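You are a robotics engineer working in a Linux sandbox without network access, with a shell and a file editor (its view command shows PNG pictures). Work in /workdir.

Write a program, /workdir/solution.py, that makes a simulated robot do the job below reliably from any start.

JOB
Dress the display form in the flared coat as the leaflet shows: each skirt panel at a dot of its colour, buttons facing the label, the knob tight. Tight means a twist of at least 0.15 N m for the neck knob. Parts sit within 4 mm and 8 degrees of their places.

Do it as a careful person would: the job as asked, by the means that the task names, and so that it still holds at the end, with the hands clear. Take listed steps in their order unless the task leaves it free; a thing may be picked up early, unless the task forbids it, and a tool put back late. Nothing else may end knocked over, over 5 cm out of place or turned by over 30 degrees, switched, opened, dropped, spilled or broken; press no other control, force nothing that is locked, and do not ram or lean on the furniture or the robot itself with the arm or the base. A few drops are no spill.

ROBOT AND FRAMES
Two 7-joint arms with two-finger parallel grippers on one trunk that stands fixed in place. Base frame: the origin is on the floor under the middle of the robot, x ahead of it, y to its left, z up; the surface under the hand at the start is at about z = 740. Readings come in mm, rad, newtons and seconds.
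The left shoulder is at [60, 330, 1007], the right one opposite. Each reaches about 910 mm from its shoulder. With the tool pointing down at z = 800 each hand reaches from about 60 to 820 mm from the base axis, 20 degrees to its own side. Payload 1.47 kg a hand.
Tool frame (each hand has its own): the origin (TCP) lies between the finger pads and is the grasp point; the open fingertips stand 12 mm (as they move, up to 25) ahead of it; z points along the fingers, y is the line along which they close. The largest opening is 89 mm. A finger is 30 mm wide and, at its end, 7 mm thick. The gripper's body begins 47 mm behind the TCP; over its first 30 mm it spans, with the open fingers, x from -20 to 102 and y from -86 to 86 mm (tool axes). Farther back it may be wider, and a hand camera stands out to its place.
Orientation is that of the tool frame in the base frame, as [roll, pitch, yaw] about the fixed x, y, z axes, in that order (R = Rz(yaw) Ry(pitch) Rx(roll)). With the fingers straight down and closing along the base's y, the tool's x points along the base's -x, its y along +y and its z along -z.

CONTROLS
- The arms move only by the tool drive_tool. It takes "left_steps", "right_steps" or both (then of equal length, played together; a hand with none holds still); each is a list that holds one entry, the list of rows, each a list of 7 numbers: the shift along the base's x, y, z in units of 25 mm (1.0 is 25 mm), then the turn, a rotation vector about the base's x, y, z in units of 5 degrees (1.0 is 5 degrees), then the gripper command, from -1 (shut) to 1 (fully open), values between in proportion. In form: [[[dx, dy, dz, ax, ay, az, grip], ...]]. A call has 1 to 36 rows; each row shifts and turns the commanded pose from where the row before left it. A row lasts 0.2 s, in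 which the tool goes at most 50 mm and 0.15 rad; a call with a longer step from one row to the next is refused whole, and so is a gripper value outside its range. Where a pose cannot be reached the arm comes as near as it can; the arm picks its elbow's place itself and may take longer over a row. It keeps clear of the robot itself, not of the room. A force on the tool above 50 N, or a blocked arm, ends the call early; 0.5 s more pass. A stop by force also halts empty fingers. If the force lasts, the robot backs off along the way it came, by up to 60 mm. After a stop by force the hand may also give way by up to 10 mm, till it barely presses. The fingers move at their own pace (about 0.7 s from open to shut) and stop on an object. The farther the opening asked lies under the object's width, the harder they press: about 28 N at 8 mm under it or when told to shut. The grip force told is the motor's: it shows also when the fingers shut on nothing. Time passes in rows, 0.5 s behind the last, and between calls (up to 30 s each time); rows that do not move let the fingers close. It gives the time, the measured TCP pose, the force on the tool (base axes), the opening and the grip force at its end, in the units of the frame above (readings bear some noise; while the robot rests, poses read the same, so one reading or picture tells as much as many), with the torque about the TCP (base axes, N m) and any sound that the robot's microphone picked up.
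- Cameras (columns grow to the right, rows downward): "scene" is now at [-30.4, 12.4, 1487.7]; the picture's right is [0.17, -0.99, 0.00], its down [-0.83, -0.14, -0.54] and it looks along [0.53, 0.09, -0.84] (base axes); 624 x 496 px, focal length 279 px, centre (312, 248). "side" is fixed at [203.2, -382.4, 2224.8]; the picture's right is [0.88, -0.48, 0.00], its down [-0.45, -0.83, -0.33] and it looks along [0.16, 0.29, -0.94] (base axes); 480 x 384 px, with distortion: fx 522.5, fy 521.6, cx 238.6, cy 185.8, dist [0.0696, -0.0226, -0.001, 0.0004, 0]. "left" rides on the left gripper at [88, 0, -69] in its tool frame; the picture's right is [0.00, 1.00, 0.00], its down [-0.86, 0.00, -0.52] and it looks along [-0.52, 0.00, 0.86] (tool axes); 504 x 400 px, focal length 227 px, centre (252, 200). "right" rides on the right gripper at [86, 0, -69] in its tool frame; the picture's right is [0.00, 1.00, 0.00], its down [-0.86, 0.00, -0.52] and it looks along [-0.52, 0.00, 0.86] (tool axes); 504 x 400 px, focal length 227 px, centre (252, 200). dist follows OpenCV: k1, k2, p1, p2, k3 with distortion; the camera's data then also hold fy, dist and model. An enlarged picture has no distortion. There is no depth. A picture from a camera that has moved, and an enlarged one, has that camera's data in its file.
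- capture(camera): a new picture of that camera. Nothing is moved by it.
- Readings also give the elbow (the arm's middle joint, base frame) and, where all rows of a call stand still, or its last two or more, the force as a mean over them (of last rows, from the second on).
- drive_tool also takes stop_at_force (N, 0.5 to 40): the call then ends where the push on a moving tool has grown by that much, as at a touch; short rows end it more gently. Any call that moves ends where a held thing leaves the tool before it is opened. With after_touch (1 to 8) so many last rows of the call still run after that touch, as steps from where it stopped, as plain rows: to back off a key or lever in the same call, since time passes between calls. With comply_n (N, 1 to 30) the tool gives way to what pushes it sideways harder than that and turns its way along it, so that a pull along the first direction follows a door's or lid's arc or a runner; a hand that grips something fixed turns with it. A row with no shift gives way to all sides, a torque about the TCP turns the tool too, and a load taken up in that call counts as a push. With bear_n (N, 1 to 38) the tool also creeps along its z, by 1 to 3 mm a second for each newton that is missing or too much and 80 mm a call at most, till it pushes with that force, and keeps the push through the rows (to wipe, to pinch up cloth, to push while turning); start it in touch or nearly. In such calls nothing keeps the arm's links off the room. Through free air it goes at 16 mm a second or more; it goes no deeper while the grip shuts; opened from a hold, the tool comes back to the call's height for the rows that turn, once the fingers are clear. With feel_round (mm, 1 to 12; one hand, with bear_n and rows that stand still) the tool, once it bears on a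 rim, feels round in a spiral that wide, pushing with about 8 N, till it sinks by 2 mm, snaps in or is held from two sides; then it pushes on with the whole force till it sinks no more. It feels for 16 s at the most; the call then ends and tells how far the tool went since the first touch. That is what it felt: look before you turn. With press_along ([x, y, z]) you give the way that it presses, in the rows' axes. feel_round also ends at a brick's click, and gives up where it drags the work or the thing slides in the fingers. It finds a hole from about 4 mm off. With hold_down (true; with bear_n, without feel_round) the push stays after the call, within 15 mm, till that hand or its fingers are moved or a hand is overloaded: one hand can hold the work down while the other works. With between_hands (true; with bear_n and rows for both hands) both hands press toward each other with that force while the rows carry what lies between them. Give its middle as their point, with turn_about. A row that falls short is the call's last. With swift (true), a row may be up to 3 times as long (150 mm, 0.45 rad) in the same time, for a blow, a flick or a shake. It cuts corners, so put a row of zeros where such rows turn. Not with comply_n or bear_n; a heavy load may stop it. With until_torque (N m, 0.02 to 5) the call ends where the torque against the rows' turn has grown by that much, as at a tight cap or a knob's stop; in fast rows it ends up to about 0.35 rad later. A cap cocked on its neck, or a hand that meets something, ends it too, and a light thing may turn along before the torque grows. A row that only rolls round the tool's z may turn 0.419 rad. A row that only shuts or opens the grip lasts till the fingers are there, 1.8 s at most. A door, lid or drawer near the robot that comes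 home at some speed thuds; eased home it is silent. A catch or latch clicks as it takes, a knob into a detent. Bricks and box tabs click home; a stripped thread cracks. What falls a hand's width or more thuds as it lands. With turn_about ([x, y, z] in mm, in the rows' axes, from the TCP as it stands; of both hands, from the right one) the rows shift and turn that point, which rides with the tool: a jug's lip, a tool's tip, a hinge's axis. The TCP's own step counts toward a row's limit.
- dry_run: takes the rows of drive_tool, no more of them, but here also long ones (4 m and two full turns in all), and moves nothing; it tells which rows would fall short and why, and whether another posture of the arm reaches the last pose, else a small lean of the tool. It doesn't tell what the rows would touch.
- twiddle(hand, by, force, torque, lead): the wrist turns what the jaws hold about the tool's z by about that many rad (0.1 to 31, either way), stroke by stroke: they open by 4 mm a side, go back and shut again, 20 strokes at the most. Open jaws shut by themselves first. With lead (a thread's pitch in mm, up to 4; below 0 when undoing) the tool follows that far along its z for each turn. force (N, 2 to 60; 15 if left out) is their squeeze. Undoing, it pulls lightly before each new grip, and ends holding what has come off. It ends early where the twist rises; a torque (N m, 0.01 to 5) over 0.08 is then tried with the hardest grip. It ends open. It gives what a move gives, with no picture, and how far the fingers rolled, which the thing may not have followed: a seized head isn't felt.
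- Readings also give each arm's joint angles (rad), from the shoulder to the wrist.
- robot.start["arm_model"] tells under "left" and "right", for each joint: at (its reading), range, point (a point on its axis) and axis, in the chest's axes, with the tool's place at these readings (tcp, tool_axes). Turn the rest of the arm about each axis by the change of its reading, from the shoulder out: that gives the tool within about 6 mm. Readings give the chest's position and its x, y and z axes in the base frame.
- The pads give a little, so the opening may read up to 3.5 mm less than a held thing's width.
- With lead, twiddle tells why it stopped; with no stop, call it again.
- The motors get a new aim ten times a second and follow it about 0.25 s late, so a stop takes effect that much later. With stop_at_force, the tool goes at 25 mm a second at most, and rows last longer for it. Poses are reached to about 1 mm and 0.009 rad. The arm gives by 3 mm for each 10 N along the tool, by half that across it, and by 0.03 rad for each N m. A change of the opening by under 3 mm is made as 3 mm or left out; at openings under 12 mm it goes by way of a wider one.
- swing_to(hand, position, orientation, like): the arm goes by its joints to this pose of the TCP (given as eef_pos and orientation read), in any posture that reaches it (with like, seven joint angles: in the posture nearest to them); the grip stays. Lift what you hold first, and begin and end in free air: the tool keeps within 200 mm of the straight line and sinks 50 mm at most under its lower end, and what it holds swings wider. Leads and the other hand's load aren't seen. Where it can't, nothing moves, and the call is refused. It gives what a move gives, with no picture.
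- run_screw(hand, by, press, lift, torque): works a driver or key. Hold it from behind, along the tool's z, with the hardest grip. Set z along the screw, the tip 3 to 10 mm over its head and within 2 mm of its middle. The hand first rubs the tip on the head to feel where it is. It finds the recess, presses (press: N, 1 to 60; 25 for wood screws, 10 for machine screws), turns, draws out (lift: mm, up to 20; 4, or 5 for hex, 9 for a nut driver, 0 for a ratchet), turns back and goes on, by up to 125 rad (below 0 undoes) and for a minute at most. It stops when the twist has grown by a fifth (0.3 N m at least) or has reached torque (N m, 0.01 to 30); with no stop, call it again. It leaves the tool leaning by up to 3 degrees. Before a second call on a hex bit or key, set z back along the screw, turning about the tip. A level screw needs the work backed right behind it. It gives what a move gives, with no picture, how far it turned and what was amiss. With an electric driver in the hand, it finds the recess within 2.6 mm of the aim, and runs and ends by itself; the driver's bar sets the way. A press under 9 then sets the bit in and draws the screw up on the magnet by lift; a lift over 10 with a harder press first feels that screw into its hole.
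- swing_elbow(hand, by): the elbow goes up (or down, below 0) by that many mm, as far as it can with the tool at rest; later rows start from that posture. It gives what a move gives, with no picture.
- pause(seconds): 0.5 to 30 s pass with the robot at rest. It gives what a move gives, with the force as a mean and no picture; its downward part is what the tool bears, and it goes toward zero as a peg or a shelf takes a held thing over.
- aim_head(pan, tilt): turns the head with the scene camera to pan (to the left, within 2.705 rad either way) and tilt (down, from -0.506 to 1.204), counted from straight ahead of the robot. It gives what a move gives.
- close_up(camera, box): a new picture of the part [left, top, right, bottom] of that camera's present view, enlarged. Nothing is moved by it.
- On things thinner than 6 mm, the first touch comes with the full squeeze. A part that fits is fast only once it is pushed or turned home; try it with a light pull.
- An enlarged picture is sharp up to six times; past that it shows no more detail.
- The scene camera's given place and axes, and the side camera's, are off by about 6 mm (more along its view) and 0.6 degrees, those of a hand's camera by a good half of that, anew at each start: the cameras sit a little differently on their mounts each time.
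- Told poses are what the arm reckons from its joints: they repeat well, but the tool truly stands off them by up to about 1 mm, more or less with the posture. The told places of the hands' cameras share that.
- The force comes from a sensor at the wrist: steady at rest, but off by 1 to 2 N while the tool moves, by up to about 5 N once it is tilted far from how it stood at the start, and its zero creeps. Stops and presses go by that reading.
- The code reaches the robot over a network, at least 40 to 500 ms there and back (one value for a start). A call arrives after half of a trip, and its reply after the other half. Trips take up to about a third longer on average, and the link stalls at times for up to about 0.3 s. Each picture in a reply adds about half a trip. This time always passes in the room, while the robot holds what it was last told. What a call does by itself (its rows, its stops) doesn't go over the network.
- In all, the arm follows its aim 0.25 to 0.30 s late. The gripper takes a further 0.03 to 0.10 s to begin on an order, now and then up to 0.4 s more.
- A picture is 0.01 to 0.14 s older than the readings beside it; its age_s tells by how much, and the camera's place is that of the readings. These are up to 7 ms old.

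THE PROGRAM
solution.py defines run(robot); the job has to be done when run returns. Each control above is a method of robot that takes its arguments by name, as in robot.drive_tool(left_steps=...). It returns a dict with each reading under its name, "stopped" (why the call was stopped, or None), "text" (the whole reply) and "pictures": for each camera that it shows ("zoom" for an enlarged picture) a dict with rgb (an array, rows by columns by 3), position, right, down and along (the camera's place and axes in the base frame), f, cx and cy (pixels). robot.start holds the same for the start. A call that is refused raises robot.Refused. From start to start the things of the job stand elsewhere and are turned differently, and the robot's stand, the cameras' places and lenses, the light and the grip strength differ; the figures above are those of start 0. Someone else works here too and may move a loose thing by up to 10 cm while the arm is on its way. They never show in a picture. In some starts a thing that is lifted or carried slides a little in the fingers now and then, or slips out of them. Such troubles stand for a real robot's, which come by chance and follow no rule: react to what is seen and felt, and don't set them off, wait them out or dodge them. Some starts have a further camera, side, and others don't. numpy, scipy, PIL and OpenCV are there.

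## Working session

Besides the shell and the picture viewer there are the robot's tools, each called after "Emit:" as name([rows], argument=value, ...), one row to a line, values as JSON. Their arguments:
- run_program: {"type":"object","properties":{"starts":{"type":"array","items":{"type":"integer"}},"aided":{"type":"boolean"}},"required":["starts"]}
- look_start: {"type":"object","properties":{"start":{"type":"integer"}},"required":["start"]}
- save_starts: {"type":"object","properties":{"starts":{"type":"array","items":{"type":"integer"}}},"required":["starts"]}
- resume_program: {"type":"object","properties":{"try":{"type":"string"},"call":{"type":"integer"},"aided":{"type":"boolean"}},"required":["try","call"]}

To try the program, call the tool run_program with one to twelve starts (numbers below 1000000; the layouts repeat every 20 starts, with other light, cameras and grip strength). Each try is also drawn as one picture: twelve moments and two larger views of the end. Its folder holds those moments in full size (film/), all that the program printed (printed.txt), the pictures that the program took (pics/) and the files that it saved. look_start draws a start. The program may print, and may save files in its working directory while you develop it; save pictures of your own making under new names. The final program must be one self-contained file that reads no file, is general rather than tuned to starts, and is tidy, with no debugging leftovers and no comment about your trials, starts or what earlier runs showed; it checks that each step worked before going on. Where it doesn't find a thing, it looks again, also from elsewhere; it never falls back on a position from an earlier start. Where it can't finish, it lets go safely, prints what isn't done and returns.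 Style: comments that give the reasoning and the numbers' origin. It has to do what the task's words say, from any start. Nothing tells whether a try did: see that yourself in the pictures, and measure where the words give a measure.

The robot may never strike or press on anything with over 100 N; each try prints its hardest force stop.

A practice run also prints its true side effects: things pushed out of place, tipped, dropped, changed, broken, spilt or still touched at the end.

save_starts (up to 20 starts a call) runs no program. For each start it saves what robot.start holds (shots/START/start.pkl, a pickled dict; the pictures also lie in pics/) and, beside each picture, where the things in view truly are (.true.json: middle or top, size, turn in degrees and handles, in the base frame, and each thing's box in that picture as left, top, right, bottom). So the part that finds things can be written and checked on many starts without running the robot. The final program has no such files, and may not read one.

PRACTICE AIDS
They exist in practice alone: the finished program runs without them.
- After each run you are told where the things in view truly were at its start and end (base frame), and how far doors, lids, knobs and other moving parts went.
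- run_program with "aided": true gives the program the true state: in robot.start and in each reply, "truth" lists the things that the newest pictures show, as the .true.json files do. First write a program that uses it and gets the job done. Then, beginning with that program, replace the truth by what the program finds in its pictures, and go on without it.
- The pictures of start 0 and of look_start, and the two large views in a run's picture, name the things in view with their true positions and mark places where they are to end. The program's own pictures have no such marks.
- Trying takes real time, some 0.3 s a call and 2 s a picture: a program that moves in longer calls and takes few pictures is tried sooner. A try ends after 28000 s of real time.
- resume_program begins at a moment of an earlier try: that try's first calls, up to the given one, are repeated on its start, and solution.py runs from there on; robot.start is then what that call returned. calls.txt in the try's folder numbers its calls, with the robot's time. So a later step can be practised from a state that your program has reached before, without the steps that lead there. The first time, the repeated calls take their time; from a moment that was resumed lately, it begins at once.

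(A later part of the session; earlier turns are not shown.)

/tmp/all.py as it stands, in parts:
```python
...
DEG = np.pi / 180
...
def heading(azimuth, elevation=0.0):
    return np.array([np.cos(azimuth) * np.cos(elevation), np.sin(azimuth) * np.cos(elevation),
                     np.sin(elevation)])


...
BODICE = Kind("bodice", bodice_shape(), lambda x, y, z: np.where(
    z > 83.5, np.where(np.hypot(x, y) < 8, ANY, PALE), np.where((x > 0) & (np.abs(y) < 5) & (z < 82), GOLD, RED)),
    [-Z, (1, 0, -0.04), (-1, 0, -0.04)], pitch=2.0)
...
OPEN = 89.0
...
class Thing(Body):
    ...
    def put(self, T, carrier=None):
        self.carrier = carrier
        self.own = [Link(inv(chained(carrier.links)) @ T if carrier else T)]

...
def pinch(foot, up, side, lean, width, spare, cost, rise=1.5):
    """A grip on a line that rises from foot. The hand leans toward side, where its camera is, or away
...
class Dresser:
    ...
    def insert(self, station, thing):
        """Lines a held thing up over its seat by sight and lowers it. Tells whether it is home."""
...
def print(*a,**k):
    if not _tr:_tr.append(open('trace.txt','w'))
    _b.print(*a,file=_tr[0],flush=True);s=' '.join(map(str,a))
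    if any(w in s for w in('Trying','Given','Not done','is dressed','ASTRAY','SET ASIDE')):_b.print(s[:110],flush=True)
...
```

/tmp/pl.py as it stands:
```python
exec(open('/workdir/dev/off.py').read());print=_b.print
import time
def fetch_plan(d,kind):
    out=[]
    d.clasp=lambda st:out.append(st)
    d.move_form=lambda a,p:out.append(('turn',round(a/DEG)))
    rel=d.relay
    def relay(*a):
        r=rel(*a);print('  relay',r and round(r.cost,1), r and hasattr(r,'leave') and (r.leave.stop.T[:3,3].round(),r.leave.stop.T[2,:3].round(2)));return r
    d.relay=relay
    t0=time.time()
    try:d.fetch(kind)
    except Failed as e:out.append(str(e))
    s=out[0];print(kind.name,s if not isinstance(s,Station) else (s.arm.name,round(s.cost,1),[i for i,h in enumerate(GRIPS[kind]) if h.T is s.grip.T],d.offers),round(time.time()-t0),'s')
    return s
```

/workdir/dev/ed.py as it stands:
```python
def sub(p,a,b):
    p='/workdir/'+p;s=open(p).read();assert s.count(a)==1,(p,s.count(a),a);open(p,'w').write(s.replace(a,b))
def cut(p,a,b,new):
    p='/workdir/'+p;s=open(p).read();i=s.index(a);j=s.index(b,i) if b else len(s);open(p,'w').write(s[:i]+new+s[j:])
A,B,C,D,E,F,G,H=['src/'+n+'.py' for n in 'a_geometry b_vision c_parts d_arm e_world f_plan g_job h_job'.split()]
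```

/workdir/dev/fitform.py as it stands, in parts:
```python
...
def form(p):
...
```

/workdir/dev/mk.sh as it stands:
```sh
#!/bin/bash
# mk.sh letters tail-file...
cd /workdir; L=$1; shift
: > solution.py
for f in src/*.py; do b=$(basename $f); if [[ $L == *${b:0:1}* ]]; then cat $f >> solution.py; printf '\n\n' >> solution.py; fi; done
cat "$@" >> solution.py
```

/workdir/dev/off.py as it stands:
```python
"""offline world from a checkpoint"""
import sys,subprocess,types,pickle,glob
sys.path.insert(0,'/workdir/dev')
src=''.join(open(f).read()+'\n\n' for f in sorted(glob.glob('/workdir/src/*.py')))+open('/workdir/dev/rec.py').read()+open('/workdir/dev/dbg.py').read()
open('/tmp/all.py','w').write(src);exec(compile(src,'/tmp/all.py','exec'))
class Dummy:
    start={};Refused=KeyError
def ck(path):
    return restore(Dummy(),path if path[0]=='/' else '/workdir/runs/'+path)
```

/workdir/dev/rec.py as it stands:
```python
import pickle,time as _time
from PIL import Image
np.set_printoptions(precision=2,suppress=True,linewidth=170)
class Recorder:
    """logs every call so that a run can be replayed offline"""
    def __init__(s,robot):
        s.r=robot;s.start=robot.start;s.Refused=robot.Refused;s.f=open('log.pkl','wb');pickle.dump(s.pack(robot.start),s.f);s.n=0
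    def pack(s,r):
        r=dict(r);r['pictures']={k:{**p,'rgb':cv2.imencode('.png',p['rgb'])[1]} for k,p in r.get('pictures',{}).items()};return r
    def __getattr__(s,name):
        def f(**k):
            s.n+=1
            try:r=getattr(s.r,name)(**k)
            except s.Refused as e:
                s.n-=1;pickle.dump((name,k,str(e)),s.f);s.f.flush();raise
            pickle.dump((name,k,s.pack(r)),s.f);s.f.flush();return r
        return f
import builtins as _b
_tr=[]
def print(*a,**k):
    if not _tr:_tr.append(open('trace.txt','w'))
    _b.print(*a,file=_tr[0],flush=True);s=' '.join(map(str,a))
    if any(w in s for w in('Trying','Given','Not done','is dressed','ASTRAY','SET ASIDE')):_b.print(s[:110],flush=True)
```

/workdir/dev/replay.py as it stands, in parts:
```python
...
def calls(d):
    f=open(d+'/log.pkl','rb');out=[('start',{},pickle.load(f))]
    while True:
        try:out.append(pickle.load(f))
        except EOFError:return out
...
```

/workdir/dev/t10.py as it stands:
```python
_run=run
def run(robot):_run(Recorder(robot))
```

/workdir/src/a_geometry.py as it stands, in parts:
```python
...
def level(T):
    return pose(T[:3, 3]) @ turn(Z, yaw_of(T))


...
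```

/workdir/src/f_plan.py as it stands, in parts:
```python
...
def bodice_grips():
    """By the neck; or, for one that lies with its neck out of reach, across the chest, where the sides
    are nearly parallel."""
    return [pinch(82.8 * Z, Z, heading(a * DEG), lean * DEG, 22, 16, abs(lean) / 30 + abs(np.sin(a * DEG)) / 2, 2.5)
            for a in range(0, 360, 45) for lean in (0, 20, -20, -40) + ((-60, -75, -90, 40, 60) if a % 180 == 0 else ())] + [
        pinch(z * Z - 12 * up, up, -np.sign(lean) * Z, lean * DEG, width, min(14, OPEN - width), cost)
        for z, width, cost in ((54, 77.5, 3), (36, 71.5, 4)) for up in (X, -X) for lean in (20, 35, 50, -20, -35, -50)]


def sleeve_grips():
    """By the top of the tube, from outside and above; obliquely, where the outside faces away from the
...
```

```bash
cd /workdir; python3 - <<'E'
exec(open('/workdir/dev/ed.py').read())
sub(F,'''    """By the neck; or, for one that lies with its neck out of reach, across the chest, where the sides
    are nearly parallel."""
    return [pinch(82.8 * Z, Z, heading(a * DEG), lean * DEG, 22, 16, abs(lean) / 30 + abs(np.sin(a * DEG)) / 2, 2.5)
            for a in range(0, 360, 45) for lean in (0, 20, -20, -40) + ((-60, -75, -90, 40, 60) if a % 180 == 0 else ())] + [
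        pinch(z * Z - 12 * up, up, -np.sign(lean) * Z, lean * DEG, width, min(14, OPEN - width), cost)
        for z, width, cost in ((54, 77.5, 3), (36, 71.5, 4)) for up in (X, -X) for lean in (20, 35, 50, -20, -35, -50)]
''','''    """By the neck; or, for one that lies with its neck out of reach, across the chest, where the sides
    are nearly parallel, and less deeply if it has rolled so that a finger would meet the table."""
    grips = [pinch(82.8 * Z, Z, heading(a * DEG), lean * DEG, 22, 16, abs(lean) / 30 + abs(np.sin(a * DEG)) / 2, 2.5)
             for a in range(0, 360, 45) for lean in (0, 20, -20, -40) + ((-60, -75, -90, 40, 60) if a % 180 == 0 else ())]
    for z, width, depth, cost in ((54, 77.5, 12, 3), (36, 71.5, 12, 4), (54, 77.5, 6, 5), (36, 71.5, 6, 6)):
        grips += [pinch(z * Z - depth * up, up, -np.sign(lean) * Z, lean * DEG, width, min(14, OPEN - width), cost)
                  for up in (X, -X) for lean in (20, 35, 50, -20, -35, -50)]
    return grips
''')
E
cat > /tmp/l9b.py <<'E'
exec(open('/tmp/pl.py').read())
for c in ('0469','0481','0485'):
    d=ck(f'028_start109/ck{c}.pkl');fetch_plan(d,BODICE)
E
python3 /tmp/l9b.py; (python3 dev/simall.py 17 9 3 13 > /tmp/s1.txt 2>&1 &  python3 dev/simall.py 5 7 1 8 > /tmp/s2.txt 2>&1; wait); cat /tmp/s1.txt /tmp/s2.txt
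```

```text
  relay 11.9 (array([478., -76., 775.]), array([1.  , 0.  , 0.04]))
bodice ('left', np.float64(2.1), [81], 0) 5 s
  relay 10.9 (array([478., -76., 775.]), array([1.  , 0.  , 0.04]))
bodice ('left', np.float64(1.2), [81], 0) 3 s
  relay 9.6 (array([478., -76., 775.]), array([1.  , 0.  , 0.04]))
bodice ('left', np.float64(1.9), [57], 0) 3 s
17 [660.  10.] 46 turn0 reL4 reL0 reR9 turn144 reL0 reL0 turn-144 crR4 crR0 crR0 crL2 turn-72 crR0 turn72 beR0 boL1 slL13 slL3 coL0 neR2 knR2* knL0
9 [610.  60.] 118 reL0 reL0 reL9 turn144 reL0 reL0 turn-144 crR0 crR0 crR0 crL0 turn-72 crR0 turn72 beR0 boL51* boR3* boR1 slL4 slL2 coR2 neR2 knR0* knL0
3 [610.  60.] 57 reL0 reL0 reL9 turn144 reL0 reL0 turn-144 crR0 crR0 crR0 crL0 turn-72 crR0 turn72 beR0 boL5* boR1 slL4 slL2 coR2 neR2 knR0* knL0
13 [460. -40.] 48 reL0 reR0 reL0 reL0 reL2 crL0 crR0 crR0 crR1 turn-72 crR0 turn72 beR0 boL5* boR0 slL4 slR3 coR6 neR0 knR0
5 [510.  60.] 40 reL0 reL0 reL0 reL1 turn108 reL0 turn-108 crL0 crR0 crR0 crL2 turn-72 crR0 turn72 beR0 boL0 slL3 slL2 coR0 neR0 knR0
7 [460.  60.] 37 reL0 reL0 reL0 reR1 reR0 crL0 crL0 crR0 crR1 turn-72 crR0 turn72 beR0 boL0 slL2 slL2 coR2 neR0 knR0
1 [660. 160.] 44 reL0 reL0 reL0 turn144 reL0 reL0 turn-144 crR0 crL0 crL1 crR1(5) turn-180 crR13* crR0 turn-180 beR0 boL16 slL6 slL4 coR6 neR6 knR2* knL0
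8 [460. -40.] 42 reL0 reL0 reL0 reL2 reR0 crL0 crR0 crR0 crR1 turn-72 crR0 turn72 beR0 boL0 slL4 slR3 coR0 neR0 knR0
```

```bash
cd /workdir; dev/mk.sh abcdefgh dev/rec.py dev/dbg.py dev/t10.py; python3 -c "import ast;ast.parse(open('solution.py').read())"; df -h /workdir | tail -1
```

```text
/dev/vda        252G  8.7G   73G  11% /
```

Emit:
run_program(starts=[137,129,133,125,127,134])

```text
start 137: the program crashed; ended at 43 s after 29 calls; force stops 0; side effects: none; picture: runs/029_start137/film.png
truly, at the start (base frame, mm): skirt panel middle [508.0, 223.0, 755.0], turned 180.0 degrees; skirt panel middle [574.0, 223.0, 755.0], turned 180.0 degrees; skirt panel middle [640.0, 223.0, 755.0], turned 180.0 degrees; skirt panel middle [706.0, 223.0, 755.0], turned 180.0 degrees; skirt panel middle [772.0, 223.0, 755.0], turned 180.0 degrees; skirt panel middle [508.0, -203.0, 755.0], turned 0.0 degrees; skirt panel middle [574.0, -203.0, 755.0], turned 0.0 degrees; skirt panel middle [640.0, -203.0, 755.0], turned 0.0 degrees; skirt panel middle [706.0, -203.0, 755.0], turned 0.0 degrees; skirt panel middle [772.0, -203.0, 755.0], turned 0.0 degrees; coat sleeve middle [720.0, 407.0, 816.0], turned 90.0 degrees; coat sleeve middle [720.0, 343.0, 816.0], turned -90.0 degrees; waist belt middle [694.0, -400.0, 755.0], turned 23.0 degrees; coat bodice middle [651.0, 409.0, 799.0], turned 101.0 degrees; stand collar middle [477.0, -86.0, 755.0], turned -57.0 degrees; neck disc middle [616.0, -406.0, 753.0], turned 81.0 degrees
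truly, at the end (base frame, mm): skirt panel middle [508.0, 223.0, 755.0], turned 180.0 degrees; skirt panel middle [574.0, 223.0, 755.0], turned 180.0 degrees; skirt panel middle [640.0, 223.0, 755.0], turned 180.0 degrees; skirt panel middle [706.0, 223.0, 755.0], turned 180.0 degrees; skirt panel middle [772.0, 223.0, 755.0], turned 180.0 degrees; skirt panel middle [508.0, -203.0, 755.0], turned 0.0 degrees; skirt panel middle [574.0, -203.0, 755.0], turned 0.0 degrees; skirt panel middle [640.0, -203.0, 755.0], turned 0.0 degrees; skirt panel middle [706.0, -203.0, 755.0], turned 0.0 degrees; skirt panel middle [772.0, -203.0, 755.0], turned 0.0 degrees; coat sleeve middle [720.0, 407.0, 816.0], turned 90.0 degrees; coat sleeve middle [720.0, 343.0, 816.0], turned -90.0 degrees; waist belt middle [694.0, -400.0, 755.0], turned 23.0 degrees; coat bodice middle [651.0, 409.0, 799.0], turned 101.0 degrees; stand collar middle [477.0, -86.0, 755.0], turned -57.0 degrees; neck disc middle [616.0, -406.0, 753.0], turned 81.0 degrees
Traceback (most recent call last):
  File "solution.py", line 2519, in run
    def run(robot):_run(Recorder(robot))
                   ~~~~^^^^^^^^^^^^^^^^^
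  File "solution.py", line 2380, in run
    part()
    ~~~~^^
  File "solution.py", line 2349, in work
    w.survey()
    ~~~~~~~~^^
  File "solution.py", line 2427, in g
    r=f(self,*a,**k);after(self,r,*a,**k);return r
  File "solution.py", line 1538, in survey
    self.find_form()
    ~~~~~~~~~~~~~~^^
  File "solution.py", line 1422, in find_form
    form.put(level(max(tries, key=lambda t: t[0])[1]))
             ~~~~~^^^^^^^^^^^^^^^^^^^^^^^^^^^^^^^^^^^
TypeError: 'numpy.ndarray' object is not callable

start 129: the program crashed; ended at 54 s after 32 calls; force stops 0; side effects: none; picture: runs/029_start129/film.png
truly, at the start (base frame, mm): skirt panel middle [458.0, 273.0, 755.0], turned 180.0 degrees; skirt panel middle [524.0, 273.0, 755.0], turned 180.0 degrees; skirt panel middle [590.0, 273.0, 755.0], turned 180.0 degrees; skirt panel middle [656.0, 273.0, 755.0], turned 180.0 degrees; skirt panel middle [722.0, 273.0, 755.0], turned 180.0 degrees; skirt panel middle [458.0, -153.0, 755.0], turned 0.0 degrees; skirt panel middle [524.0, -153.0, 755.0], turned 0.0 degrees; skirt panel middle [590.0, -153.0, 755.0], turned 0.0 degrees; skirt panel middle [656.0, -153.0, 755.0], turned 0.0 degrees; skirt panel middle [722.0, -153.0, 755.0], turned 0.0 degrees; coat sleeve middle [670.0, 457.0, 816.0], turned 90.0 degrees; coat sleeve middle [670.0, 393.0, 816.0], turned -90.0 degrees; waist belt middle [756.0, -389.0, 752.0], turned -99.0 degrees; coat bodice middle [837.0, 369.0, 767.0], turned -99.0 degrees; stand collar middle [505.0, -385.0, 753.0], turned -98.0 degrees; neck disc middle [527.0, -305.0, 753.0], turned -50.0 degrees
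truly, at the end (base frame, mm): skirt panel middle [458.0, 273.0, 755.0], turned 180.0 degrees; skirt panel middle [524.0, 273.0, 755.0], turned 180.0 degrees; skirt panel middle [590.0, 273.0, 755.0], turned 180.0 degrees; skirt panel middle [656.0, 273.0, 755.0], turned 180.0 degrees; skirt panel middle [722.0, 273.0, 755.0], turned 180.0 degrees; skirt panel middle [458.0, -153.0, 755.0], turned 0.0 degrees; skirt panel middle [524.0, -153.0, 755.0], turned 0.0 degrees; skirt panel middle [590.0, -153.0, 755.0], turned 0.0 degrees; skirt panel middle [656.0, -153.0, 755.0], turned 0.0 degrees; skirt panel middle [722.0, -153.0, 755.0], turned 0.0 degrees; coat sleeve middle [670.0, 457.0, 816.0], turned 90.0 degrees; coat sleeve middle [670.0, 393.0, 816.0], turned -90.0 degrees; waist belt middle [756.0, -389.0, 752.0], turned -99.0 degrees; coat bodice middle [837.0, 369.0, 767.0], turned -99.0 degrees; stand collar middle [505.0, -385.0, 753.0], turned -98.0 degrees; neck disc middle [527.0, -305.0, 753.0], turned -50.0 degrees
Traceback (most recent call last):
  File "solution.py", line 2519, in run
    def run(robot):_run(Recorder(robot))
                   ~~~~^^^^^^^^^^^^^^^^^
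  File "solution.py", line 2380, in run
    part()
    ~~~~^^
  File "solution.py", line 2349, in work
    w.survey()
    ~~~~~~~~^^
  File "solution.py", line 2427, in g
    r=f(self,*a,**k);after(self,r,*a,**k);return r
  File "solution.py", line 1538, in survey
    self.find_form()
    ~~~~~~~~~~~~~~^^
  File "solution.py", line 1422, in find_form
    form.put(level(max(tries, key=lambda t: t[0])[1]))
             ~~~~~^^^^^^^^^^^^^^^^^^^^^^^^^^^^^^^^^^^
TypeError: 'numpy.ndarray' object is not callable

start 133: the program crashed; ended at 57 s after 32 calls; force stops 0; side effects: none; picture: runs/029_start133/film.png
truly, at the start (base frame, mm): skirt panel middle [308.0, 173.0, 755.0], turned 180.0 degrees; skirt panel middle [374.0, 173.0, 755.0], turned 180.0 degrees; skirt panel middle [440.0, 173.0, 755.0], turned 180.0 degrees; skirt panel middle [506.0, 173.0, 755.0], turned 180.0 degrees; skirt panel middle [572.0, 173.0, 755.0], turned 180.0 degrees; skirt panel middle [308.0, -253.0, 755.0], turned 0.0 degrees; skirt panel middle [374.0, -253.0, 755.0], turned 0.0 degrees; skirt panel middle [440.0, -253.0, 755.0], turned 0.0 degrees; skirt panel middle [506.0, -253.0, 755.0], turned 0.0 degrees; skirt panel middle [572.0, -253.0, 755.0], turned 0.0 degrees; coat sleeve middle [520.0, 357.0, 816.0], turned 90.0 degrees; coat sleeve middle [520.0, 293.0, 816.0], turned -90.0 degrees; waist belt middle [356.0, -457.0, 755.0], turned 75.0 degrees; coat bodice middle [457.0, 489.0, 767.0], turned 175.0 degrees; stand collar middle [265.0, -463.0, 755.0], turned 114.0 degrees; neck disc middle [428.0, -447.0, 753.0], turned 171.0 degrees
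truly, at the end (base frame, mm): skirt panel middle [308.0, 173.0, 755.0], turned 180.0 degrees; skirt panel middle [374.0, 173.0, 755.0], turned 180.0 degrees; skirt panel middle [440.0, 173.0, 755.0], turned 180.0 degrees; skirt panel middle [506.0, 173.0, 755.0], turned 180.0 degrees; skirt panel middle [572.0, 173.0, 755.0], turned 180.0 degrees; skirt panel middle [308.0, -253.0, 755.0], turned 0.0 degrees; skirt panel middle [374.0, -253.0, 755.0], turned 0.0 degrees; skirt panel middle [440.0, -253.0, 755.0], turned 0.0 degrees; skirt panel middle [506.0, -253.0, 755.0], turned 0.0 degrees; skirt panel middle [572.0, -253.0, 755.0], turned 0.0 degrees; coat sleeve middle [520.0, 357.0, 816.0], turned 90.0 degrees; coat sleeve middle [520.0, 293.0, 816.0], turned -90.0 degrees; waist belt middle [356.0, -457.0, 755.0], turned 75.0 degrees; coat bodice middle [457.0, 489.0, 767.0], turned 175.0 degrees; stand collar middle [265.0, -463.0, 755.0], turned 114.0 degrees; neck disc middle [428.0, -447.0, 753.0], turned 171.0 degrees
Traceback (most recent call last):
  File "solution.py", line 2519, in run
    def run(robot):_run(Recorder(robot))
                   ~~~~^^^^^^^^^^^^^^^^^
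  File "solution.py", line 2380, in run
    part()
    ~~~~^^
  File "solution.py", line 2349, in work
    w.survey()
    ~~~~~~~~^^
  File "solution.py", line 2427, in g
    r=f(self,*a,**k);after(self,r,*a,**k);return r
  File "solution.py", line 1538, in survey
    self.find_form()
    ~~~~~~~~~~~~~~^^
  File "solution.py", line 1422, in find_form
    form.put(level(max(tries, key=lambda t: t[0])[1]))
             ~~~~~^^^^^^^^^^^^^^^^^^^^^^^^^^^^^^^^^^^
TypeError: 'numpy.ndarray' object is not callable

start 125: the program ran to its end; ended at 30 s after 15 calls; force stops 0; side effects: none; picture: runs/029_start125/film.png
truly, at the start (base frame, mm): skirt panel middle [358.0, 273.0, 755.0], turned 180.0 degrees; skirt panel middle [424.0, 273.0, 755.0], turned 180.0 degrees; skirt panel middle [490.0, 273.0, 755.0], turned 180.0 degrees; skirt panel middle [556.0, 273.0, 755.0], turned 180.0 degrees; skirt panel middle [622.0, 273.0, 755.0], turned 180.0 degrees; skirt panel middle [358.0, -153.0, 755.0], turned 0.0 degrees; skirt panel middle [424.0, -153.0, 755.0], turned 0.0 degrees; skirt panel middle [490.0, -153.0, 755.0], turned 0.0 degrees; skirt panel middle [556.0, -153.0, 755.0], turned 0.0 degrees; skirt panel middle [622.0, -153.0, 755.0], turned 0.0 degrees; coat sleeve middle [570.0, 457.0, 816.0], turned 90.0 degrees; coat sleeve middle [570.0, 393.0, 816.0], turned -90.0 degrees; waist belt middle [320.0, -16.0, 755.0], turned 135.0 degrees; coat bodice middle [415.0, 542.0, 790.0], turned 107.0 degrees; stand collar middle [507.0, -297.0, 755.0], turned -64.0 degrees; neck disc middle [487.0, -385.0, 751.0], turned -158.0 degrees
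truly, at the end (base frame, mm): skirt panel middle [358.0, 273.0, 755.0], turned 180.0 degrees; skirt panel middle [424.0, 273.0, 755.0], turned 180.0 degrees; skirt panel middle [490.0, 273.0, 755.0], turned 180.0 degrees; skirt panel middle [556.0, 273.0, 755.0], turned 180.0 degrees; skirt panel middle [622.0, 273.0, 755.0], turned 180.0 degrees; skirt panel middle [358.0, -153.0, 755.0], turned 0.0 degrees; skirt panel middle [424.0, -153.0, 755.0], turned 0.0 degrees; skirt panel middle [490.0, -153.0, 755.0], turned 0.0 degrees; skirt panel middle [556.0, -153.0, 755.0], turned 0.0 degrees; skirt panel middle [622.0, -153.0, 755.0], turned 0.0 degrees; coat sleeve middle [570.0, 457.0, 816.0], turned 90.0 degrees; coat sleeve middle [570.0, 393.0, 816.0], turned -90.0 degrees; waist belt middle [320.0, -16.0, 755.0], turned 135.0 degrees; coat bodice middle [415.0, 542.0, 790.0], turned 107.0 degrees; stand collar middle [507.0, -297.0, 755.0], turned -64.0 degrees; neck disc middle [487.0, -385.0, 751.0], turned -158.0 degrees
Given up: there is no clear way for the left arm.
Not done: 5 x red panel, 5 x cream panel, 1 x belt, 1 x bodice, 2 x sleeve, 1 x collar, 1 x neck disc, 1 x kno

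start 127: the program crashed; ended at 52 s after 30 calls; force stops 0; side effects: none; picture: runs/029_start127/film.png
truly, at the start (base frame, mm): skirt panel middle [308.0, 273.0, 755.0], turned 180.0 degrees; skirt panel middle [374.0, 273.0, 755.0], turned 180.0 degrees; skirt panel middle [440.0, 273.0, 755.0], turned 180.0 degrees; skirt panel middle [506.0, 273.0, 755.0], turned 180.0 degrees; skirt panel middle [572.0, 273.0, 755.0], turned 180.0 degrees; skirt panel middle [308.0, -153.0, 755.0], turned 0.0 degrees; skirt panel middle [374.0, -153.0, 755.0], turned 0.0 degrees; skirt panel middle [440.0, -153.0, 755.0], turned 0.0 degrees; skirt panel middle [506.0, -153.0, 755.0], turned 0.0 degrees; skirt panel middle [572.0, -153.0, 755.0], turned 0.0 degrees; coat sleeve middle [520.0, 457.0, 816.0], turned 90.0 degrees; coat sleeve middle [520.0, 393.0, 816.0], turned -90.0 degrees; waist belt middle [284.0, -331.0, 755.0], turned -40.0 degrees; coat bodice middle [407.0, 532.0, 794.0], turned -56.0 degrees; stand collar middle [361.0, -321.0, 755.0], turned -11.0 degrees; neck disc middle [464.0, -350.0, 753.0], turned 174.0 degrees
truly, at the end (base frame, mm): skirt panel middle [308.0, 273.0, 755.0], turned 180.0 degrees; skirt panel middle [374.0, 273.0, 755.0], turned 180.0 degrees; skirt panel middle [440.0, 273.0, 755.0], turned 180.0 degrees; skirt panel middle [506.0, 273.0, 755.0], turned 180.0 degrees; skirt panel middle [572.0, 273.0, 755.0], turned 180.0 degrees; skirt panel middle [308.0, -153.0, 755.0], turned 0.0 degrees; skirt panel middle [374.0, -153.0, 755.0], turned 0.0 degrees; skirt panel middle [440.0, -153.0, 755.0], turned 0.0 degrees; skirt panel middle [506.0, -153.0, 755.0], turned 0.0 degrees; skirt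 panel middle [572.0, -153.0, 755.0], turned 0.0 degrees; coat sleeve middle [520.0, 457.0, 816.0], turned 90.0 degrees; coat sleeve middle [520.0, 393.0, 816.0], turned -90.0 degrees; waist belt middle [284.0, -331.0, 755.0], turned -40.0 degrees; coat bodice middle [407.0, 532.0, 794.0], turned -56.0 degrees; stand collar middle [361.0, -321.0, 755.0], turned -11.0 degrees; neck disc middle [464.0, -350.0, 753.0], turned 174.0 degrees
Traceback (most recent call last):
  File "solution.py", line 2519, in run
    def run(robot):_run(Recorder(robot))
                   ~~~~^^^^^^^^^^^^^^^^^
  File "solution.py", line 2380, in run
    part()
    ~~~~^^
  File "solution.py", line 2349, in work
    w.survey()
    ~~~~~~~~^^
  File "solution.py", line 2427, in g
    r=f(self,*a,**k);after(self,r,*a,**k);return r
  File "solution.py", line 1538, in survey
    self.find_form()
    ~~~~~~~~~~~~~~^^
  File "solution.py", line 1422, in find_form
    form.put(level(max(tries, key=lambda t: t[0])[1]))
             ~~~~~^^^^^^^^^^^^^^^^^^^^^^^^^^^^^^^^^^^
TypeError: 'numpy.ndarray' object is not callable

start 134: the program crashed; ended at 62 s after 36 calls; force stops 0; side effects: none; picture: runs/029_start134/film.png
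truly, at the start (base frame, mm): skirt panel middle [408.0, 223.0, 755.0], turned 180.0 degrees; skirt panel middle [474.0, 223.0, 755.0], turned 180.0 degrees; skirt panel middle [540.0, 223.0, 755.0], turned 180.0 degrees; skirt panel middle [606.0, 223.0, 755.0], turned 180.0 degrees; skirt panel middle [672.0, 223.0, 755.0], turned 180.0 degrees; skirt panel middle [408.0, -203.0, 755.0], turned 0.0 degrees; skirt panel middle [474.0, -203.0, 755.0], turned 0.0 degrees; skirt panel middle [540.0, -203.0, 755.0], turned 0.0 degrees; skirt panel middle [606.0, -203.0, 755.0], turned 0.0 degrees; skirt panel middle [672.0, -203.0, 755.0], turned 0.0 degrees; coat sleeve middle [620.0, 407.0, 816.0], turned 90.0 degrees; coat sleeve middle [620.0, 343.0, 816.0], turned -90.0 degrees; waist belt middle [458.0, -369.0, 755.0], turned 61.0 degrees; coat bodice middle [706.0, 442.0, 799.0], turned 79.0 degrees; stand collar middle [379.0, -369.0, 755.0], turned -78.0 degrees; neck disc middle [650.0, -412.0, 753.0], turned 68.0 degrees
truly, at the end (base frame, mm): skirt panel middle [408.0, 223.0, 755.0], turned 180.0 degrees; skirt panel middle [474.0, 223.0, 755.0], turned 180.0 degrees; skirt panel middle [540.0, 223.0, 755.0], turned 180.0 degrees; skirt panel middle [606.0, 223.0, 755.0], turned 180.0 degrees; skirt panel middle [672.0, 223.0, 755.0], turned 180.0 degrees; skirt panel middle [408.0, -203.0, 755.0], turned 0.0 degrees; skirt panel middle [474.0, -203.0, 755.0], turned 0.0 degrees; skirt panel middle [540.0, -203.0, 755.0], turned 0.0 degrees; skirt panel middle [606.0, -203.0, 755.0], turned 0.0 degrees; skirt panel middle [672.0, -203.0, 755.0], turned 0.0 degrees; coat sleeve middle [620.0, 407.0, 816.0], turned 90.0 degrees; coat sleeve middle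 [620.0, 343.0, 816.0], turned -90.0 degrees; waist belt middle [458.0, -369.0, 755.0], turned 61.0 degrees; coat bodice middle [706.0, 442.0, 799.0], turned 79.0 degrees; stand collar middle [379.0, -369.0, 755.0], turned -78.0 degrees; neck disc middle [650.0, -412.0, 753.0], turned 68.0 degrees
Traceback (most recent call last):
  File "solution.py", line 2519, in run
    def run(robot):_run(Recorder(robot))
                   ~~~~^^^^^^^^^^^^^^^^^
  File "solution.py", line 2380, in run
    part()
    ~~~~^^
  File "solution.py", line 2349, in work
    w.survey()
    ~~~~~~~~^^
  File "solution.py", line 2427, in g
    r=f(self,*a,**k);after(self,r,*a,**k);return r
  File "solution.py", line 1538, in survey
    self.find_form()
    ~~~~~~~~~~~~~~^^
  File "solution.py", line 1422, in find_form
    form.put(level(max(tries, key=lambda t: t[0])[1]))
             ~~~~~^^^^^^^^^^^^^^^^^^^^^^^^^^^^^^^^^^^
TypeError: 'numpy.ndarray' object is not callable
```

```bash
cd /workdir; grep -n "level" src/*.py | grep -v '"""' ; cat > dev/shadow.py <<'E'
import ast,glob,builtins
src=''.join(open(f).read()+'\n\n' for f in sorted(glob.glob('/workdir/src/*.py')))
import symtable
top=symtable.symtable(src,'s','exec');G={s.get_name() for s in top.get_symbols() if s.is_assigned() or s.is_imported()}
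def walk(t,path):
    for c in t.get_children():
        if c.get_type()=='function':
            sh=[s.get_name() for s in c.get_symbols() if s.is_local() and s.get_name() in G]
            un=[s.get_name() for s in c.get_symbols() if s.is_global() and s.get_name() not in G and not hasattr(builtins,s.get_name())]
            if sh or un:print(path+c.get_name(),'shadows',sh,'undefined',un)
        walk(c,path+c.get_name()+'.')
walk(top,'')
E
python3 dev/shadow.py; cat runs/029_start125/calls.txt | cut -c1-330; cat dev/replay.py dev/show.py
```

```text
src/a_geometry.py:85:def level(T):
src/e_world.py:360:                    level = axes(-directions[0], np.cross(Z, directions[0]))
src/e_world.py:361:                    roll = yaw_of(level.T @ views[-1].T[:3, :3]) / DEG
src/e_world.py:372:        form.put(level(max(tries, key=lambda t: t[0])[1]))
src/f_plan.py:113:            return      # with the camera on top of a level hand, the hand would hide the form
src/g_job.py:111:            form.put(level(form.T))
src/g_job.py:157:        level = thing.seat is None and w.beyond_mat(thing.middle) < -thing.kind.radius
src/g_job.py:160:        elif self.refit(thing, views, RESTING if level else TIPPED, pose(thing.middle)) < 0.6:
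spin shadows ['rotvec'] undefined []
Shape.loft shadows ['side'] undefined []
fit shadows ['column'] undefined []
colour_search shadows ['kind'] undefined []
panel_shape shadows ['side'] undefined []
bodice_shape shadows ['side'] undefined []
leaflet_shape shadows ['lean'] undefined []
column.distance shadows ['side'] undefined []
tip shadows ['width'] undefined []
hand_balls shadows ['width'] undefined []
Arm.grip shadows ['width'] undefined []
Thing.__init__ shadows ['kind'] undefined []
World.set_down shadows ['kind'] undefined []
World.ways_to_lie shadows ['kind'] undefined []
World.taken shadows ['kind'] undefined []
World.sighting shadows ['kind'] undefined []
World.sightings shadows ['kind'] undefined []
World.second_look shadows ['kind'] undefined []
World.look_at shadows ['kind'] undefined []
World.search.look shadows ['kind'] undefined []
World.find_form shadows ['level'] undefined []
World.survey.genexpr shadows ['kind'] undefined []
World.of shadows ['kind'] undefined []
pinch shadows ['side', 'lean', 'width'] undefined []
panel_grips shadows ['kind', 'extra', 'lean'] undefined []
ring_grips shadows ['lean', 'extra'] undefined []
bodice_grips shadows ['width', 'lean'] undefined []
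sleeve_grips shadows ['side', 'lean'] undefined []
variants shadows ['kind'] undefined []
Planner.__init__ shadows ['kind'] undefined []
Planner._stations shadows ['width'] undefined []
in_hand shadows ['kind'] undefined []
misfit shadows ['kind'] undefined []
Dresser.targets shadows ['kind'] undefined []
Dresser.reach shadows ['level'] undefined []
Dresser.insert shadows ['kind'] undefined []
Dresser.haul shadows ['width'] undefined []
Job.grips shadows ['kind'] undefined []
Job.seats shadows ['kind', 'side'] undefined []
Job.free shadows ['kind'] undefined []
Job.loose shadows ['kind'] undefined []
Job.better_turn shadows ['kind'] undefined []
Job.free_spots shadows ['kind'] undefined []
Job.places shadows ['kind'] undefined []
Job.fetch shadows ['kind'] undefined []
Job.deliver shadows ['kind'] undefined []
Job.set_aside shadows ['kind'] undefined []
Job.fill shadows ['kind'] undefined []
Job.work shadows ['kind'] undefined []
run shadows ['kind'] undefined []
1 1.0 s drive_tool
2 2.6 s drive_tool
3 5.0 s swing_to
4 7.3 s swing_to
5 9.6 s swing_to
6 11.9 s swing_to
7 12.0 s capture
8 12.4 s close_up
9 16.7 s swing_to
10 18.8 s swing_to
11 19.8 s swing_to
12 19.9 s close_up
13 21.8 s swing_to
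14 25.6 s swing_to
15 29.7 s swing_to
import pickle,cv2,numpy as np,glob
def unpack(r):
    r=dict(r);r['pictures']={k:{**p,'rgb':cv2.imdecode(p['rgb'],1)} for k,p in r.get('pictures',{}).items()};return r
class End(Exception):pass
class Replay:
    class Refused(Exception):pass
    def __init__(s,d):
        s.f=open(d+'/log.pkl','rb');s.start=unpack(pickle.load(s.f));s.n=0;s.last=None
    def __getattr__(s,name):
        def f(**k):
            try:nm,kw,r=pickle.load(s.f)
            except EOFError:raise End(name)
            s.n+=1
            if nm!=name:raise End(f'{s.n} {nm} != {name}')
            s.last=(nm,kw,r)
            if isinstance(r,str):raise s.Refused(r)
            return unpack(r)
        return f
def calls(d):
    f=open(d+'/log.pkl','rb');out=[('start',{},pickle.load(f))]
    while True:
        try:out.append(pickle.load(f))
        except EOFError:return out
def load(letters='abcdefgh',g=None):
    g={} if g is None else g
    for f in sorted(glob.glob('/workdir/src/*.py')):
        if f.split('/')[-1][0] in letters:exec(compile(open(f).read(),f,'exec'),g)
    return g
import sys;sys.path.insert(0,'/workdir/dev')
from replay import *
np.set_printoptions(precision=2,suppress=True,linewidth=200)
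d,a,b=sys.argv[1],int(sys.argv[2]),int(sys.argv[3]);off=int(sys.argv[4]) if len(sys.argv)>4 else 0
C=[c for c in calls('/workdir/runs/'+d) if not isinstance(c[2],str)];ims=[]
for i,(n,k,r) in enumerate(C):
    i+=off
    if a<=i<=b and i>off:
        h=k.get('hand') or ('left' if 'left_steps' in k else 'right')
        if h+'_eef_pos' in r and n not in('capture','close_up'):
            rows=np.array(k.get(h+'_steps',[[[0]*7]]))[0]
            print(i,n,h,len(rows),rows[:,:3].sum(0)*25,round((rows[-1,6]+1)*44.5,1),'->',np.array(r[h+'_eef_pos']),'F',np.array(r[h+'_contact_force']),'T',np.array(r[h+'_wrist_torque']),'w',r[h+'_width'],r[h+'_grasp_force'],r['stopped'] or '',*([r['text'][:400]] if n=='twiddle' else []))
        else:
            print(i,n,k.get('camera'))
            for p in r['pictures'].values():cv2.imwrite(f'/tmp/c{i}.png',cv2.imdecode(p['rgb'],1)[...,::-1])
```

```bash
cd /workdir; python3 - <<'E'
exec(open('/workdir/dev/ed.py').read())
sub(A,'def level(T):','def upright(T):')
sub(E,'form.put(level(max(','form.put(upright(max(')
sub(G,'form.put(level(form.T))','form.put(upright(form.T))')
E
sed -n 80,90p src/a_geometry.py
python3 - <<'E'
import sys;sys.path.insert(0,'/workdir/dev')
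from replay import *
np.set_printoptions(precision=2,suppress=True,linewidth=200)
for i,(n,k,r) in enumerate(calls('/workdir/runs/029_start125')):
    if n=='swing_to':
        h=k['hand']
        print(i,n,h,np.array(k['position']).round(),np.array(k['like']), '\n    ->',r if isinstance(r,str) else (np.array(r[h+'_joint angles']),r['stopped']))
    else:print(i,n)
E
```

```text
def yaw_of(T):
    return np.arctan2(T[1, 0], T[0, 0])


def upright(T):
    return pose(T[:3, 3]) @ turn(Z, yaw_of(T))


def wrap(angle):
    return (angle + np.pi) % (2 * np.pi) - np.pi
0 start
1 drive_tool
2 drive_tool
3 swing_to right [ 415. -494. 1157.] [ 0.09 -0.31 -0.4   1.79 -0.15  1.61 -1.24] 
    -> (array([ 0.09, -0.32, -0.4 ,  1.8 , -0.15,  1.6 , -1.23]), None)
4 swing_to right [ 189. -717. 1141.] [-1.25 -0.2   0.    1.75  0.    1.6   0.  ] 
    -> (array([-1.2 , -0.2 , -0.05,  1.75, -0.01,  1.6 ,  0.  ]), None)
5 swing_to left [ 428.  457. 1138.] [-0.16 -0.28 -0.14  1.83 -0.05  1.58 -1.24] 
    -> (array([-0.14, -0.28, -0.15,  1.83, -0.05,  1.59, -1.23]), None)
6 swing_to left [ 189.  717. 1141.] [-1.25 -0.2   0.    1.75  0.    1.6   0.  ] 
    -> (array([-1.2 , -0.2 , -0.05,  1.75, -0.01,  1.6 ,  0.01]), None)
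7 capture
8 close_up
9 swing_to left [ 474.  410. 1125.] [-0.56 -0.21  0.49  1.82 -0.23  1.51 -1.09] 
    -> (array([-0.51, -0.2 ,  0.45,  1.82, -0.25,  1.52, -1.08]), None)
10 swing_to left [ 341.  -15. 1103.] [ 0.07 -0.22  1.02  1.89 -0.45  1.42 -2.2 ] 
    -> (array([ 0.12, -0.2 ,  0.98,  1.89, -0.48,  1.43, -2.17]), None)
11 swing_to left [ 341.  -15. 1043.] [ 0.07 -0.2   1.05  2.03 -0.49  1.3  -2.1 ] 
    -> (array([ 0.05, -0.2 ,  1.06,  2.03, -0.48,  1.3 , -2.1 ]), None)
12 close_up
13 swing_to left [ 439.  -33. 1106.] [-0.65  0.42  1.64  1.65 -0.33  1.34 -2.42] 
    -> (array([-0.65,  0.43,  1.65,  1.65, -0.34,  1.34, -2.41]), None)
14 swing_to left [ 524.  328. 1412.] [-1.35  1.03  2.22  1.26 -0.17  1.38 -2.74] 
    -> (array([ 1.65, -0.85, -1.09,  1.26,  0.15,  1.38, -2.92]), None)
15 swing_to left [ 189.  717. 1141.] [-1.25 -0.2   0.    1.75  0.    1.6   0.  ] 
    -> (array([-1.18, -0.2 , -0.06,  1.75, -0.01,  1.59,  0.01]), None)
```

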